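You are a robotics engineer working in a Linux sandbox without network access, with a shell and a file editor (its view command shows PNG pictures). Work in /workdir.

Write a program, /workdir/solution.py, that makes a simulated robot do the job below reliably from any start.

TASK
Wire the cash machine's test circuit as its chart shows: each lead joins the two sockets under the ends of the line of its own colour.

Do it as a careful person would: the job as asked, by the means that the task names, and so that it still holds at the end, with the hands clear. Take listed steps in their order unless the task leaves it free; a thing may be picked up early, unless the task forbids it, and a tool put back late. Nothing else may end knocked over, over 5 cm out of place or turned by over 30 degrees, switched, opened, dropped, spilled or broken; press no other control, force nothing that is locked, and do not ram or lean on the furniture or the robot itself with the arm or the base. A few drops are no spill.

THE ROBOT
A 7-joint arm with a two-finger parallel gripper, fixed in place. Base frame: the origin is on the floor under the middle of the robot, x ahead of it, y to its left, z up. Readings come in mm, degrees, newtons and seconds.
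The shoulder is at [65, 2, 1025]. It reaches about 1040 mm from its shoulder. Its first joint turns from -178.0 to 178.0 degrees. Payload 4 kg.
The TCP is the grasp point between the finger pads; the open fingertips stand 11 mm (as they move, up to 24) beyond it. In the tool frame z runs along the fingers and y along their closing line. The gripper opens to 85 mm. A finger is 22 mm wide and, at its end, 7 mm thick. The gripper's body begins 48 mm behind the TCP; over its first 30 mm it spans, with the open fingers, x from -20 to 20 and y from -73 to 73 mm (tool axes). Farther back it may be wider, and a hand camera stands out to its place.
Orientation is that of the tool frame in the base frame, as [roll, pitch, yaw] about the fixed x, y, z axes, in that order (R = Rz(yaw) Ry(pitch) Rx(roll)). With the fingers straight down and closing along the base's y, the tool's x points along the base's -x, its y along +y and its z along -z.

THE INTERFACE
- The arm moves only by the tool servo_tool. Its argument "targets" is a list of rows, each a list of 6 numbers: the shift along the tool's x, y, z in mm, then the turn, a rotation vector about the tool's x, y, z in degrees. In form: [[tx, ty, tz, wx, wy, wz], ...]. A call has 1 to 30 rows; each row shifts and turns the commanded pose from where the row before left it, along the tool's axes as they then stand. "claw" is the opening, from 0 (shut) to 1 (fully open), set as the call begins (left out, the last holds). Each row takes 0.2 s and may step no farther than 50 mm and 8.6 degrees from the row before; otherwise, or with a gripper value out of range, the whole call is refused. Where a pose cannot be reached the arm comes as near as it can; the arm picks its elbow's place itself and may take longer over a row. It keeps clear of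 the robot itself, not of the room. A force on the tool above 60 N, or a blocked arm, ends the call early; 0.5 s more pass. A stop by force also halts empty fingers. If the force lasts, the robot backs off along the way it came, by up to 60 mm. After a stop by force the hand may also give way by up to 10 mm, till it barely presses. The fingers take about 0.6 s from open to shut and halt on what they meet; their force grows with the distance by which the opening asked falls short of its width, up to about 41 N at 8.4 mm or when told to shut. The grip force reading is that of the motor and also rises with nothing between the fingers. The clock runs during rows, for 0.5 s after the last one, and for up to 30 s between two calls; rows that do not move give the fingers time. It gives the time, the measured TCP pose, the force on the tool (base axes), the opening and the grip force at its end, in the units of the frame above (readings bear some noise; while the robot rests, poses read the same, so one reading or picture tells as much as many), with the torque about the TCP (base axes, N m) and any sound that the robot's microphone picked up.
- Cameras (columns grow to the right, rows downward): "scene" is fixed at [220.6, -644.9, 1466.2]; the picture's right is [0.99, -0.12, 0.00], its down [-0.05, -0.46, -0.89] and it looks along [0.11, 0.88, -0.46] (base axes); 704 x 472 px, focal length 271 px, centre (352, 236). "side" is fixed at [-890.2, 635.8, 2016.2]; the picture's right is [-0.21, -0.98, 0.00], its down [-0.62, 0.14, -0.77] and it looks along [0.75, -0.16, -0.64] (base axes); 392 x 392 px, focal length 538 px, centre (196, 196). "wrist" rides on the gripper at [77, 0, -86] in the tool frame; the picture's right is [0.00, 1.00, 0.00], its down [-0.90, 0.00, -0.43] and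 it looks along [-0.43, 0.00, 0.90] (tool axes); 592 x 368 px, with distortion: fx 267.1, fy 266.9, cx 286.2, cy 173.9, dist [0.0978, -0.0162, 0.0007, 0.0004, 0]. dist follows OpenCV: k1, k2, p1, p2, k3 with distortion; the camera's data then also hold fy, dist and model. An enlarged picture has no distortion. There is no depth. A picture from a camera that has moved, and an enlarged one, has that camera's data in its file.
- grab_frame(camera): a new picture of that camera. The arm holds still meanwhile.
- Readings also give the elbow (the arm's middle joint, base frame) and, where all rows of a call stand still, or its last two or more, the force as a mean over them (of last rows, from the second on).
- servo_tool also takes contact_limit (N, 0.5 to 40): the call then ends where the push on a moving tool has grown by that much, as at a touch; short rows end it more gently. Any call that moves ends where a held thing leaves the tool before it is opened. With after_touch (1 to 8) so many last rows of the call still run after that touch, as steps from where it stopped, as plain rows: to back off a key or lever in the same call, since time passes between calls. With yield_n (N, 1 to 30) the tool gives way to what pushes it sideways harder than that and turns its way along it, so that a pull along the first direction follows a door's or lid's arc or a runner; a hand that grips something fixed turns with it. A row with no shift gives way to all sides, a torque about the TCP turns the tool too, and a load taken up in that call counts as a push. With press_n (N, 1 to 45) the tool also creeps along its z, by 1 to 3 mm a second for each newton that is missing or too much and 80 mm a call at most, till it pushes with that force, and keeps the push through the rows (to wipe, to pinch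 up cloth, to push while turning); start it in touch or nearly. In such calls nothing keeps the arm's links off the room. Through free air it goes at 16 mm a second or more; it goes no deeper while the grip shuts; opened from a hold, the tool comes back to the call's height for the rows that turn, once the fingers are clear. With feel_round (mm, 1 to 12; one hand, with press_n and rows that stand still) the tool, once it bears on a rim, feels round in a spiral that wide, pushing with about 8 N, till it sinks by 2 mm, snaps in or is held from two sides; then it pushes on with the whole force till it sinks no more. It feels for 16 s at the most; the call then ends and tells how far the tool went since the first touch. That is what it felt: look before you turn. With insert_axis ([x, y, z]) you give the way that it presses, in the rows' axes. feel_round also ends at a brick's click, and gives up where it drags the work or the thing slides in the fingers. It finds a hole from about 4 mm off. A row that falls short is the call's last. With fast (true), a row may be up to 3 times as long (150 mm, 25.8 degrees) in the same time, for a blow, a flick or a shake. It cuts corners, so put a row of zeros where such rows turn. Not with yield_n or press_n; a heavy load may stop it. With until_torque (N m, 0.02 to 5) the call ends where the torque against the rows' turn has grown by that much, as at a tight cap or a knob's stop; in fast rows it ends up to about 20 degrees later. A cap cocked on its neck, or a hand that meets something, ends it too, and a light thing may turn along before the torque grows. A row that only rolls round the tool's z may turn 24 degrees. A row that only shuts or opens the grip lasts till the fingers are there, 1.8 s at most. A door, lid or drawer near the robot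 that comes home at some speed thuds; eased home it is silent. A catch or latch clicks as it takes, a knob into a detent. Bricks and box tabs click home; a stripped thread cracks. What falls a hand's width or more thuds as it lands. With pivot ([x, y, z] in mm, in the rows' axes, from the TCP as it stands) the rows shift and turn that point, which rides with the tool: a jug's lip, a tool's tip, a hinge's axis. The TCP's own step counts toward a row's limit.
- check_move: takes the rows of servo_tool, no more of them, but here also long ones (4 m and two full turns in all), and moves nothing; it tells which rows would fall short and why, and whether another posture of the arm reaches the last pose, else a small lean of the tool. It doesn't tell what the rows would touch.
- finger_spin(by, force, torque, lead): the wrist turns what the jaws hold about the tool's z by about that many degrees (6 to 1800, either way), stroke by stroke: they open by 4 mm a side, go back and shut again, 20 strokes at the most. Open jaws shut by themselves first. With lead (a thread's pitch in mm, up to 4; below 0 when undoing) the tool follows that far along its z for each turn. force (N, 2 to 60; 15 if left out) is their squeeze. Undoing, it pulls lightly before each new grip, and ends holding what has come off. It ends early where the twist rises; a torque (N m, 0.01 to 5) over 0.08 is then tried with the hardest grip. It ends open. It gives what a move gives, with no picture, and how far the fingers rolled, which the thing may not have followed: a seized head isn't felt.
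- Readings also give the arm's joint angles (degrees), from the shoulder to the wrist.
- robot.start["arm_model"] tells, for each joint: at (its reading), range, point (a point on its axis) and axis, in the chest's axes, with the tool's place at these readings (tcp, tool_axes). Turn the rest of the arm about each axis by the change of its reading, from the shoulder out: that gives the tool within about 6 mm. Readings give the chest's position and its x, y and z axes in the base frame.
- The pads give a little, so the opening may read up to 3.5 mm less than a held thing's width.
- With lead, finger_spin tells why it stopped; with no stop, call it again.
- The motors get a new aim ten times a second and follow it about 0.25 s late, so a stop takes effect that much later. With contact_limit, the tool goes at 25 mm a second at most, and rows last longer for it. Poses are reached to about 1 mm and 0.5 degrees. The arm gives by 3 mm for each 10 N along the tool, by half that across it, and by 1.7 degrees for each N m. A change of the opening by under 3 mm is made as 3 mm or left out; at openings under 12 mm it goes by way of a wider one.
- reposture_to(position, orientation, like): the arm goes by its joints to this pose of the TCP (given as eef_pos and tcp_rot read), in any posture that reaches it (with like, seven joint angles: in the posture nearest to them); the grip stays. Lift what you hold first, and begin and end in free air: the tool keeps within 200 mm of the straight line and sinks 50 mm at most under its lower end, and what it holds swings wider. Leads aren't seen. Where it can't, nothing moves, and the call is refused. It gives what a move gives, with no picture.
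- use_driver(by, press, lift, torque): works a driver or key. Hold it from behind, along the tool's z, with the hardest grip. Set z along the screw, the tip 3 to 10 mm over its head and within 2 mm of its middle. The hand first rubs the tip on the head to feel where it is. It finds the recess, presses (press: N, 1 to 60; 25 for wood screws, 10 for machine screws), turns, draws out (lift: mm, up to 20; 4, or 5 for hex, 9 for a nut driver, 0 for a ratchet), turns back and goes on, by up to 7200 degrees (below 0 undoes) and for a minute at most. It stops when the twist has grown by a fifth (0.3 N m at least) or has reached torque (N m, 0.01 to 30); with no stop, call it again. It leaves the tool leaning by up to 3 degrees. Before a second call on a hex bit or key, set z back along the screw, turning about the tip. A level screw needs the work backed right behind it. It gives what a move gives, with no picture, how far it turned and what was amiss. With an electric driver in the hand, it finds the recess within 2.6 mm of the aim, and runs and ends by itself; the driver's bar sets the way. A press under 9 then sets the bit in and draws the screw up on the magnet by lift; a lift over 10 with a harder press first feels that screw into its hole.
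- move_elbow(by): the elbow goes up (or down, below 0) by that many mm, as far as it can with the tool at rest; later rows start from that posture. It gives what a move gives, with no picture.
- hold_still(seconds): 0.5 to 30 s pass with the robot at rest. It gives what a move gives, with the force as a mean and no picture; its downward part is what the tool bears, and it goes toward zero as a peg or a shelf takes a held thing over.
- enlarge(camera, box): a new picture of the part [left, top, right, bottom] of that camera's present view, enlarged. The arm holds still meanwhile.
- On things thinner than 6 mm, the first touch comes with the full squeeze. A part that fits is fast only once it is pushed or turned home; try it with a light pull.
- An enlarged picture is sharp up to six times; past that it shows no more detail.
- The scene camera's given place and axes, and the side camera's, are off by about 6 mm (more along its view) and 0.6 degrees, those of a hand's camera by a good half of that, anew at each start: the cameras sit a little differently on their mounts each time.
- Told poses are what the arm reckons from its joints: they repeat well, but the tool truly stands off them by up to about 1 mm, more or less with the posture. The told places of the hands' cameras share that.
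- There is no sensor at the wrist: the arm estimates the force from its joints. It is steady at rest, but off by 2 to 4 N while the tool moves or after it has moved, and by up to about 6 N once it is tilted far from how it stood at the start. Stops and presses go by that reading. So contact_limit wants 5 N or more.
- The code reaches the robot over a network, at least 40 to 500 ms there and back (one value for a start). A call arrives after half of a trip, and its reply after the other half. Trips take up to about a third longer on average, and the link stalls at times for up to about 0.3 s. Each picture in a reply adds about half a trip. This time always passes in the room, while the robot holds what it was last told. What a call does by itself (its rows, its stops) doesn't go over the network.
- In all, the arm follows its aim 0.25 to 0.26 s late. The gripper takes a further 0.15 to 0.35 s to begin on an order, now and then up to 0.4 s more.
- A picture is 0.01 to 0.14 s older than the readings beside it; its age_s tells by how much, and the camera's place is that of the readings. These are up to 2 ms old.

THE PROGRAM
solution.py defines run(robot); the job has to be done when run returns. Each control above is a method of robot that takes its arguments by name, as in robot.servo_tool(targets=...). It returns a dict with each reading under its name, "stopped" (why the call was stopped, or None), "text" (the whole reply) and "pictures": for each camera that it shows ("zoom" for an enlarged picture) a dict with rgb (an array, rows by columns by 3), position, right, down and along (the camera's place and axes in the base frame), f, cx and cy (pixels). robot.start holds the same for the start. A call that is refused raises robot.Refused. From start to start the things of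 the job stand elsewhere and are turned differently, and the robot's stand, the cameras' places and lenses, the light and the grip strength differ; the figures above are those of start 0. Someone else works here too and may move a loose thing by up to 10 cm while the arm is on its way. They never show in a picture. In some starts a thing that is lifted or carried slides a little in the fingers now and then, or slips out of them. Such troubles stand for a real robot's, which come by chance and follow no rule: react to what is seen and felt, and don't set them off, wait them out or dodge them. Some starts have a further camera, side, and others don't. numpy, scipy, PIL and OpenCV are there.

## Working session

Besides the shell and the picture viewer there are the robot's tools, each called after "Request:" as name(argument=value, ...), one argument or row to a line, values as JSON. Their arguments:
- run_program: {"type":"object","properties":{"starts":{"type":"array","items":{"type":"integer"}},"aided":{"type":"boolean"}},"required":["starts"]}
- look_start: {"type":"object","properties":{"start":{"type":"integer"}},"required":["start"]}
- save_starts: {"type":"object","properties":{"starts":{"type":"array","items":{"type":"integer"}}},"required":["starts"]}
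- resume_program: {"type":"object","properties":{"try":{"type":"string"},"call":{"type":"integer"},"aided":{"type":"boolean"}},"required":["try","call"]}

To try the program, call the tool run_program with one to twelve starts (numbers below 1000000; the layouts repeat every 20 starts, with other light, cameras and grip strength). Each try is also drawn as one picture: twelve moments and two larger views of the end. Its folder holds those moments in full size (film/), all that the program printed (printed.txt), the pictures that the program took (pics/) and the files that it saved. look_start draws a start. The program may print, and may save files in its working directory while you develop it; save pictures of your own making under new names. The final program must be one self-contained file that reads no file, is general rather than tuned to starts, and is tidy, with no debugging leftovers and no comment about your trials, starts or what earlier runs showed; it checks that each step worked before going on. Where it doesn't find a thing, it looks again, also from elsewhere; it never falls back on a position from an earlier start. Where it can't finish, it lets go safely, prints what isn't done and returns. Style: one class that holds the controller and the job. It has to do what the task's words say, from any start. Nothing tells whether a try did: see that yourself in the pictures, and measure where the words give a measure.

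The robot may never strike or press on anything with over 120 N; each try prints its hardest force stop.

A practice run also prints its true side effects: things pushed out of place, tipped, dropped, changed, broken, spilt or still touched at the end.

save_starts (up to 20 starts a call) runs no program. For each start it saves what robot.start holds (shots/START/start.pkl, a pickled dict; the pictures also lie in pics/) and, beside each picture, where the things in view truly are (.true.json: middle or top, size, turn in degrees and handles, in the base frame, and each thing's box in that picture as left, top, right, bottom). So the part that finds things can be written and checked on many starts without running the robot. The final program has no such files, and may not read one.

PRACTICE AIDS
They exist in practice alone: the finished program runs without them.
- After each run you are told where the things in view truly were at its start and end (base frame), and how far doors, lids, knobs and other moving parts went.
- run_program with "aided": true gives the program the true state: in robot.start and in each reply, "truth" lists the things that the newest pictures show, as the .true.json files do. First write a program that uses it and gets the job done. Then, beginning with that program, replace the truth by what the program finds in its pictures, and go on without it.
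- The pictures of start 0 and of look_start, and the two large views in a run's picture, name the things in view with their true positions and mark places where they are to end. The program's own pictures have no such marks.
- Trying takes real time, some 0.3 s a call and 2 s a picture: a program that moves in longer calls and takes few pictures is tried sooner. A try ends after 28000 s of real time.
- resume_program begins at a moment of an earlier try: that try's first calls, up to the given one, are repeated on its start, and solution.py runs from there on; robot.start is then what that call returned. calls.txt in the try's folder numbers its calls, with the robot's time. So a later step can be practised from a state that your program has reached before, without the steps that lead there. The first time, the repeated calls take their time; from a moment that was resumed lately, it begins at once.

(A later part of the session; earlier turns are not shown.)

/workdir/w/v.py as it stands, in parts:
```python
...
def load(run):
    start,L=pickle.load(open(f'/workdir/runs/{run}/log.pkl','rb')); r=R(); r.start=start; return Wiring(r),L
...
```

Request:
run_program(
  starts=[130,131,132,133,134,135,136,137,138,139],
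)

```text
start 130: the program ran to its end; ended at 707 s after 475 calls; force stops 0; side effects: none; picture: runs/027_start130/film.png
truly, at the start (base frame, mm): red lead middle [520.0, 46.0, 758.0]; red plug middle [455.0, 125.0, 762.0], turned 26.0 degrees; red plug middle [498.0, 145.0, 762.0], turned 26.0 degrees; yellow lead middle [72.0, 452.0, 759.0]; yellow plug middle [147.0, 383.0, 762.0], turned 61.0 degrees; yellow plug middle [171.0, 424.0, 763.0], turned 58.0 degrees; black lead middle [159.0, 428.0, 758.0]; black plug middle [202.0, 336.0, 762.0], turned 39.0 degrees; black plug middle [240.0, 366.0, 762.0], turned 39.0 degrees; blue lead middle [641.0, -1.0, 758.0]; blue plug middle [573.0, 74.0, 762.0], turned 29.0 degrees; blue plug middle [615.0, 97.0, 762.0], turned 29.0 degrees
truly, at the end (base frame, mm): red lead middle [254.0, 280.0, 768.0]; red plug middle [287.0, 383.0, 786.0], turned -43.0 degrees; red plug middle [355.0, 315.0, 786.0], turned -44.0 degrees; yellow lead middle [310.0, 232.0, 768.0]; yellow plug middle [423.0, 247.0, 786.0], turned 136.0 degrees; yellow plug middle [321.0, 349.0, 786.0], turned 136.0 degrees; black lead middle [374.0, 166.0, 769.0]; black plug middle [490.0, 179.0, 786.0], turned 136.0 degrees; black plug middle [389.0, 281.0, 786.0], turned 135.0 degrees; blue lead middle [423.0, 112.0, 769.0]; blue plug middle [457.0, 213.0, 786.0], turned -44.0 degrees; blue plug middle [524.0, 145.0, 786.0], turned -45.0 degrees
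Done: all eight plugs are in their sockets.

start 131: the program ran to its end; ended at 732 s after 492 calls; force stops 0; side effects: none; picture: runs/027_start131/film.png
truly, at the start (base frame, mm): red lead middle [671.0, 149.0, 758.0]; red plug middle [590.0, 211.0, 762.0], turned 39.0 degrees; red plug middle [627.0, 240.0, 762.0], turned 39.0 degrees; yellow lead middle [261.0, 487.0, 758.0]; yellow plug middle [337.0, 421.0, 762.0], turned 63.0 degrees; yellow plug middle [360.0, 463.0, 762.0], turned 63.0 degrees; black lead middle [279.0, 621.0, 758.0]; black plug middle [332.0, 534.0, 762.0], turned 45.0 degrees; black plug middle [366.0, 568.0, 762.0], turned 45.0 degrees; blue lead middle [759.0, 84.0, 759.0]; blue plug middle [682.0, 151.0, 763.0], turned 32.0 degrees; blue plug middle [721.0, 178.0, 762.0], turned 36.0 degrees
truly, at the end (base frame, mm): red lead middle [362.0, 385.0, 768.0]; red plug middle [393.0, 489.0, 786.0], turned -44.0 degrees; red plug middle [461.0, 421.0, 786.0], turned -37.0 degrees; yellow lead middle [413.0, 339.0, 768.0]; yellow plug middle [529.0, 353.0, 786.0], turned 136.0 degrees; yellow plug middle [427.0, 455.0, 786.0], turned 137.0 degrees; black lead middle [477.0, 275.0, 772.0]; black plug middle [596.0, 285.0, 786.0], turned 138.0 degrees; black plug middle [495.0, 387.0, 786.0], turned 137.0 degrees; blue lead middle [530.0, 244.0, 772.0]; blue plug middle [563.0, 319.0, 786.0], turned -44.0 degrees; blue plug middle [630.0, 251.0, 786.0], turned -43.0 degrees
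Done: all eight plugs are in their sockets.

start 132: the program ran to its end; ended at 720 s after 493 calls; force stops 0; side effects: none; picture: runs/027_start132/film.png
truly, at the start (base frame, mm): red lead middle [643.0, -69.0, 758.0]; red plug middle [551.0, -23.0, 762.0], turned 50.0 degrees; red plug middle [583.0, 13.0, 762.0], turned 50.0 degrees; yellow lead middle [236.0, 410.0, 758.0]; yellow plug middle [280.0, 318.0, 762.0], turned 39.0 degrees; yellow plug middle [317.0, 349.0, 762.0], turned 39.0 degrees; black lead middle [209.0, 488.0, 760.0]; black plug middle [253.0, 398.0, 762.0], turned 39.0 degrees; black plug middle [291.0, 427.0, 762.0], turned 40.0 degrees; blue lead middle [732.0, -26.0, 758.0]; blue plug middle [638.0, 14.0, 762.0], turned 54.0 degrees; blue plug middle [667.0, 52.0, 762.0], turned 54.0 degrees
truly, at the end (base frame, mm): red lead middle [289.0, 245.0, 769.0]; red plug middle [322.0, 347.0, 786.0], turned -42.0 degrees; red plug middle [390.0, 279.0, 786.0], turned -31.0 degrees; yellow lead middle [342.0, 197.0, 770.0]; yellow plug middle [458.0, 212.0, 786.0], turned 137.0 degrees; yellow plug middle [356.0, 313.0, 786.0], turned 137.0 degrees; black lead middle [408.0, 132.0, 768.0]; black plug middle [526.0, 144.0, 786.0], turned 137.0 degrees; black plug middle [424.0, 245.0, 786.0], turned 138.0 degrees; blue lead middle [458.0, 76.0, 768.0]; blue plug middle [492.0, 178.0, 786.0], turned -43.0 degrees; blue plug middle [560.0, 110.0, 786.0], turned -41.0 degrees
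Done: all eight plugs are in their sockets.

start 133: the program ran to its end; ended at 716 s after 492 calls; force stops 0; side effects: none; picture: runs/027_start133/film.png
truly, at the start (base frame, mm): red lead middle [680.0, 214.0, 759.0]; red plug middle [585.0, 244.0, 762.0], turned 63.0 degrees; red plug middle [607.0, 287.0, 762.0], turned 63.0 degrees; yellow lead middle [318.0, 545.0, 758.0]; yellow plug middle [391.0, 475.0, 762.0], turned 60.0 degrees; yellow plug middle [415.0, 516.0, 762.0], turned 60.0 degrees; black lead middle [238.0, 611.0, 759.0]; black plug middle [307.0, 536.0, 763.0], turned 53.0 degrees; black plug middle [334.0, 576.0, 762.0], turned 56.0 degrees; blue lead middle [757.0, 161.0, 758.0]; blue plug middle [667.0, 207.0, 762.0], turned 49.0 degrees; blue plug middle [698.0, 243.0, 762.0], turned 49.0 degrees
truly, at the end (base frame, mm): red lead middle [393.0, 424.0, 768.0]; red plug middle [428.0, 524.0, 786.0], turned -42.0 degrees; red plug middle [496.0, 456.0, 786.0], turned -39.0 degrees; yellow lead middle [448.0, 374.0, 770.0]; yellow plug middle [564.0, 388.0, 786.0], turned 138.0 degrees; yellow plug middle [462.0, 490.0, 786.0], turned 138.0 degrees; black lead middle [514.0, 309.0, 768.0]; black plug middle [632.0, 320.0, 786.0], turned 138.0 degrees; black plug middle [530.0, 422.0, 786.0], turned 137.0 degrees; blue lead middle [564.0, 253.0, 768.0]; blue plug middle [598.0, 354.0, 786.0], turned -43.0 degrees; blue plug middle [666.0, 286.0, 786.0], turned -39.0 degrees
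Done: all eight plugs are in their sockets.

start 134: the program ran to its end; ended at 872 s after 472 calls; force stops 0; side effects: none; picture: runs/027_start134/film.png
truly, at the start (base frame, mm): red lead middle [670.0, 79.0, 758.0]; red plug middle [583.0, 132.0, 762.0], turned 45.0 degrees; red plug middle [617.0, 166.0, 762.0], turned 45.0 degrees; yellow lead middle [322.0, 447.0, 758.0]; yellow plug middle [346.0, 360.0, 762.0], turned 11.0 degrees; yellow plug middle [393.0, 370.0, 762.0], turned 11.0 degrees; black lead middle [300.0, 566.0, 758.0]; black plug middle [330.0, 469.0, 762.0], turned 31.0 degrees; black plug middle [372.0, 493.0, 762.0], turned 31.0 degrees; blue lead middle [768.0, 50.0, 758.0]; blue plug middle [690.0, 115.0, 762.0], turned 37.0 degrees; blue plug middle [728.0, 143.0, 762.0], turned 37.0 degrees
truly, at the end (base frame, mm): red lead middle [360.0, 316.0, 768.0]; red plug middle [393.0, 418.0, 786.0], turned -42.0 degrees; red plug middle [461.0, 350.0, 786.0], turned -42.0 degrees; yellow lead middle [425.0, 262.0, 769.0]; yellow plug middle [529.0, 282.0, 786.0], turned 136.0 degrees; yellow plug middle [427.0, 384.0, 786.0], turned 136.0 degrees; black lead middle [480.0, 201.0, 769.0]; black plug middle [596.0, 214.0, 786.0], turned 137.0 degrees; black plug middle [495.0, 316.0, 786.0], turned 136.0 degrees; blue lead middle [529.0, 147.0, 768.0]; blue plug middle [563.0, 248.0, 786.0], turned -44.0 degrees; blue plug middle [630.0, 180.0, 786.0], turned -42.0 degrees
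Done: all eight plugs are in their sockets.

start 135: the program ran to its end; ended at 825 s after 478 calls; force stops 0; side effects: none; picture: runs/027_start135/film.png
truly, at the start (base frame, mm): red lead middle [533.0, 143.0, 764.0]; red plug middle [448.0, 177.0, 762.0], turned 70.0 degrees; red plug middle [465.0, 222.0, 762.0], turned 70.0 degrees; yellow lead middle [141.0, 507.0, 758.0]; yellow plug middle [186.0, 416.0, 762.0], turned 40.0 degrees; yellow plug middle [223.0, 446.0, 762.0], turned 40.0 degrees; black lead middle [157.0, 619.0, 758.0]; black plug middle [194.0, 524.0, 762.0], turned 35.0 degrees; black plug middle [234.0, 551.0, 762.0], turned 35.0 degrees; blue lead middle [563.0, 55.0, 758.0]; blue plug middle [512.0, 143.0, 762.0], turned 16.0 degrees; blue plug middle [558.0, 156.0, 762.0], turned 16.0 degrees
truly, at the end (base frame, mm): red lead middle [245.0, 363.0, 771.0]; red plug middle [287.0, 454.0, 786.0], turned -44.0 degrees; red plug middle [355.0, 386.0, 786.0], turned -36.0 degrees; yellow lead middle [307.0, 304.0, 768.0]; yellow plug middle [422.0, 318.0, 786.0], turned 137.0 degrees; yellow plug middle [321.0, 419.0, 786.0], turned 138.0 degrees; black lead middle [373.0, 237.0, 769.0]; black plug middle [490.0, 250.0, 786.0], turned 137.0 degrees; black plug middle [389.0, 352.0, 786.0], turned 136.0 degrees; blue lead middle [422.0, 182.0, 768.0]; blue plug middle [456.0, 284.0, 786.0], turned -43.0 degrees; blue plug middle [524.0, 216.0, 786.0], turned -39.0 degrees
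Done: all eight plugs are in their sockets.

start 136: the program ran to its end; ended at 843 s after 497 calls; force stops 0; side effects: none; picture: runs/027_start136/film.png
truly, at the start (base frame, mm): red lead middle [603.0, 108.0, 758.0]; red plug middle [540.0, 189.0, 762.0], turned 24.0 degrees; red plug middle [584.0, 208.0, 762.0], turned 24.0 degrees; yellow lead middle [239.0, 425.0, 758.0]; yellow plug middle [322.0, 367.0, 762.0], turned 69.0 degrees; yellow plug middle [340.0, 412.0, 762.0], turned 69.0 degrees; black lead middle [254.0, 588.0, 758.0]; black plug middle [275.0, 489.0, 762.0], turned 25.0 degrees; black plug middle [318.0, 509.0, 762.0], turned 25.0 degrees; blue lead middle [728.0, 79.0, 758.0]; blue plug middle [646.0, 139.0, 762.0], turned 40.0 degrees; blue plug middle [683.0, 170.0, 762.0], turned 40.0 degrees
truly, at the end (base frame, mm): red lead middle [325.0, 351.0, 768.0]; red plug middle [357.0, 454.0, 786.0], turned -43.0 degrees; red plug middle [425.0, 386.0, 786.0], turned -39.0 degrees; yellow lead middle [378.0, 304.0, 768.0]; yellow plug middle [493.0, 318.0, 786.0], turned 136.0 degrees; yellow plug middle [391.0, 420.0, 786.0], turned 137.0 degrees; black lead middle [444.0, 237.0, 769.0]; black plug middle [561.0, 250.0, 786.0], turned 136.0 degrees; black plug middle [459.0, 352.0, 786.0], turned 136.0 degrees; blue lead middle [494.0, 182.0, 768.0]; blue plug middle [527.0, 284.0, 786.0], turned -43.0 degrees; blue plug middle [595.0, 216.0, 786.0], turned -40.0 degrees
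Done: all eight plugs are in their sockets.

start 137: the program ran to its end; ended at 869 s after 491 calls; force stops 0; side effects: none; picture: runs/027_start137/film.png
truly, at the start (base frame, mm): red lead middle [580.0, -15.0, 758.0]; red plug middle [494.0, 39.0, 762.0], turned 44.0 degrees; red plug middle [529.0, 73.0, 762.0], turned 44.0 degrees; yellow lead middle [73.0, 460.0, 758.0]; yellow plug middle [143.0, 387.0, 762.0], turned 57.0 degrees; yellow plug middle [169.0, 427.0, 762.0], turned 57.0 degrees; black lead middle [226.0, 386.0, 758.0]; black plug middle [297.0, 310.0, 762.0], turned 81.0 degrees; black plug middle [305.0, 357.0, 762.0], turned 81.0 degrees; blue lead middle [691.0, 30.0, 758.0]; blue plug middle [598.0, 71.0, 762.0], turned 52.0 degrees; blue plug middle [627.0, 109.0, 762.0], turned 52.0 degrees
truly, at the end (base frame, mm): red lead middle [253.0, 281.0, 769.0]; red plug middle [287.0, 383.0, 786.0], turned -45.0 degrees; red plug middle [355.0, 315.0, 786.0], turned -43.0 degrees; yellow lead middle [307.0, 233.0, 770.0]; yellow plug middle [423.0, 247.0, 786.0], turned 137.0 degrees; yellow plug middle [321.0, 349.0, 786.0], turned 136.0 degrees; black lead middle [366.0, 179.0, 769.0]; black plug middle [490.0, 179.0, 786.0], turned 136.0 degrees; black plug middle [389.0, 281.0, 786.0], turned 137.0 degrees; blue lead middle [423.0, 112.0, 768.0]; blue plug middle [456.0, 213.0, 786.0], turned -43.0 degrees; blue plug middle [524.0, 145.0, 786.0], turned -42.0 degrees
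Done: all eight plugs are in their sockets.

start 138: the program ran to its end; ended at 740 s after 503 calls; force stops 0; side effects: none; picture: runs/027_start138/film.png
truly, at the start (base frame, mm): red lead middle [641.0, 78.0, 758.0]; red plug middle [600.0, 171.0, 762.0], turned 10.0 degrees; red plug middle [647.0, 179.0, 762.0], turned 10.0 degrees; yellow lead middle [360.0, 381.0, 758.0]; yellow plug middle [431.0, 308.0, 762.0], turned 58.0 degrees; yellow plug middle [456.0, 349.0, 762.0], turned 58.0 degrees; black lead middle [349.0, 513.0, 758.0]; black plug middle [384.0, 418.0, 762.0], turned 34.0 degrees; black plug middle [424.0, 444.0, 762.0], turned 34.0 degrees; blue lead middle [797.0, 44.0, 758.0]; blue plug middle [734.0, 124.0, 762.0], turned 24.0 degrees; blue plug middle [778.0, 144.0, 762.0], turned 24.0 degrees
truly, at the end (base frame, mm): red lead middle [431.0, 315.0, 768.0]; red plug middle [463.0, 418.0, 786.0], turned -43.0 degrees; red plug middle [531.0, 350.0, 786.0], turned -37.0 degrees; yellow lead middle [485.0, 268.0, 767.0]; yellow plug middle [599.0, 282.0, 786.0], turned 138.0 degrees; yellow plug middle [497.0, 384.0, 786.0], turned 137.0 degrees; black lead middle [551.0, 201.0, 769.0]; black plug middle [667.0, 214.0, 786.0], turned 138.0 degrees; black plug middle [565.0, 316.0, 786.0], turned 138.0 degrees; blue lead middle [600.0, 147.0, 768.0]; blue plug middle [633.0, 248.0, 786.0], turned -43.0 degrees; blue plug middle [701.0, 180.0, 786.0], turned -39.0 degrees
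Done: all eight plugs are in their sockets.

start 139: the program ran to its end; ended at 805 s after 477 calls; force stops 0; side effects: none; picture: runs/027_start139/film.png
truly, at the start (base frame, mm): red lead middle [757.0, 15.0, 758.0]; red plug middle [674.0, 73.0, 762.0], turned 41.0 degrees; red plug middle [710.0, 105.0, 762.0], turned 41.0 degrees; yellow lead middle [340.0, 517.0, 758.0]; yellow plug middle [356.0, 417.0, 762.0], turned 23.0 degrees; yellow plug middle [400.0, 435.0, 762.0], turned 21.0 degrees; black lead middle [310.0, 585.0, 760.0]; black plug middle [364.0, 501.0, 762.0], turned 42.0 degrees; black plug middle [390.0, 525.0, 762.0], turned 41.0 degrees; blue lead middle [721.0, 123.0, 758.0]; blue plug middle [619.0, 121.0, 762.0], turned 46.0 degrees; blue plug middle [653.0, 155.0, 762.0], turned 46.0 degrees
truly, at the end (base frame, mm): red lead middle [390.0, 357.0, 769.0]; red plug middle [428.0, 453.0, 786.0], turned -43.0 degrees; red plug middle [496.0, 386.0, 786.0], turned -44.0 degrees; yellow lead middle [448.0, 303.0, 770.0]; yellow plug middle [564.0, 318.0, 786.0], turned 137.0 degrees; yellow plug middle [462.0, 419.0, 786.0], turned 137.0 degrees; black lead middle [514.0, 238.0, 768.0]; black plug middle [632.0, 250.0, 786.0], turned 137.0 degrees; black plug middle [530.0, 352.0, 786.0], turned 137.0 degrees; blue lead middle [593.0, 170.0, 772.0]; blue plug middle [598.0, 284.0, 786.0], turned -44.0 degrees; blue plug middle [666.0, 216.0, 786.0], turned -44.0 degrees
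Done: all eight plugs are in their sockets.
```

```bash
cd /workdir/runs && python3 - <<'E'
import cv2,glob,json,numpy as np
for run in sorted(glob.glob('02[67]_start*')):
    J=[json.load(open(p)) for p in sorted(glob.glob(run+'/pics/*zoom*.json'))][13:]
    z=np.array([d['position'][2] for d in J])
    print(run[9:],'in-hand',int((z<905).sum()),'surveys',int((z>1000).sum())//3,end=' | ')
run='026_start127'
calls=[l.split() for l in open(run+'/calls.txt')]
E=[int(c[0]) for c in calls if c[3]=='enlarge']; P=sorted(glob.glob(run+'/pics/*zoom*.png')); ims=[]
for n,p in list(zip(E,P))[14:-16]:
    im=cv2.resize(cv2.imread(p)[::-1,::-1],(190,118),interpolation=cv2.INTER_AREA); cv2.putText(im,'%d'%n,(3,14),0,.45,(0,255,0),1); ims.append(im)
while len(ims)%10: ims.append(ims[0]*0)
cv2.imwrite('/workdir/w/s127.png',np.vstack([np.hstack(ims[k:k+10]) for k in range(0,len(ims),10)]))
E
echo; cmp /workdir/solution.py /workdir/w/main.py && cmp /workdir/solution.py 027_start139/solution.py && echo same
```

```text
120 in-hand 8 surveys 12 | 121 in-hand 8 surveys 9 | 122 in-hand 8 surveys 10 | 123 in-hand 8 surveys 11 | 124 in-hand 8 surveys 9 | 125 in-hand 8 surveys 9 | 126 in-hand 8 surveys 9 | 127 in-hand 10 surveys 15 | 128 in-hand 8 surveys 9 | 129 in-hand 8 surveys 11 | 130 in-hand 8 surveys 9 | 131 in-hand 8 surveys 9 | 132 in-hand 8 surveys 10 | 133 in-hand 8 surveys 10 | 134 in-hand 8 surveys 9 | 135 in-hand 8 surveys 9 | 136 in-hand 8 surveys 10 | 137 in-hand 8 surveys 10 | 138 in-hand 8 surveys 10 | 139 in-hand 8 surveys 9 | 
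same
```

View /workdir/w/s127.png

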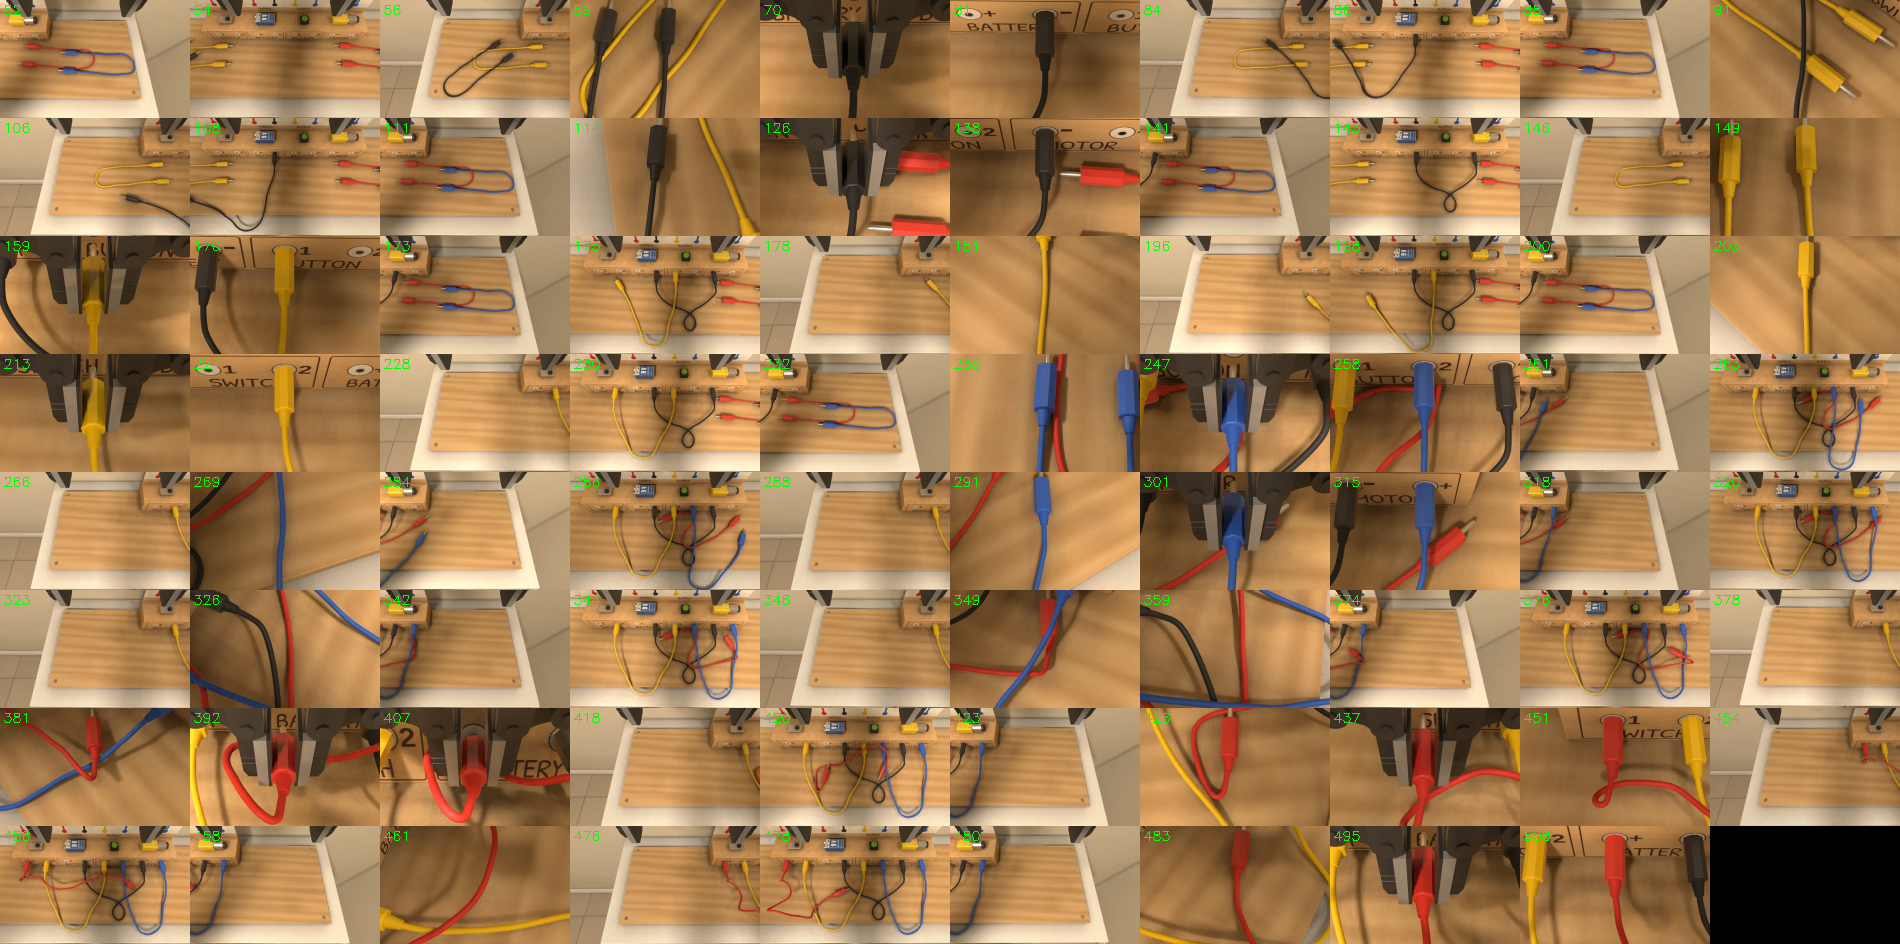

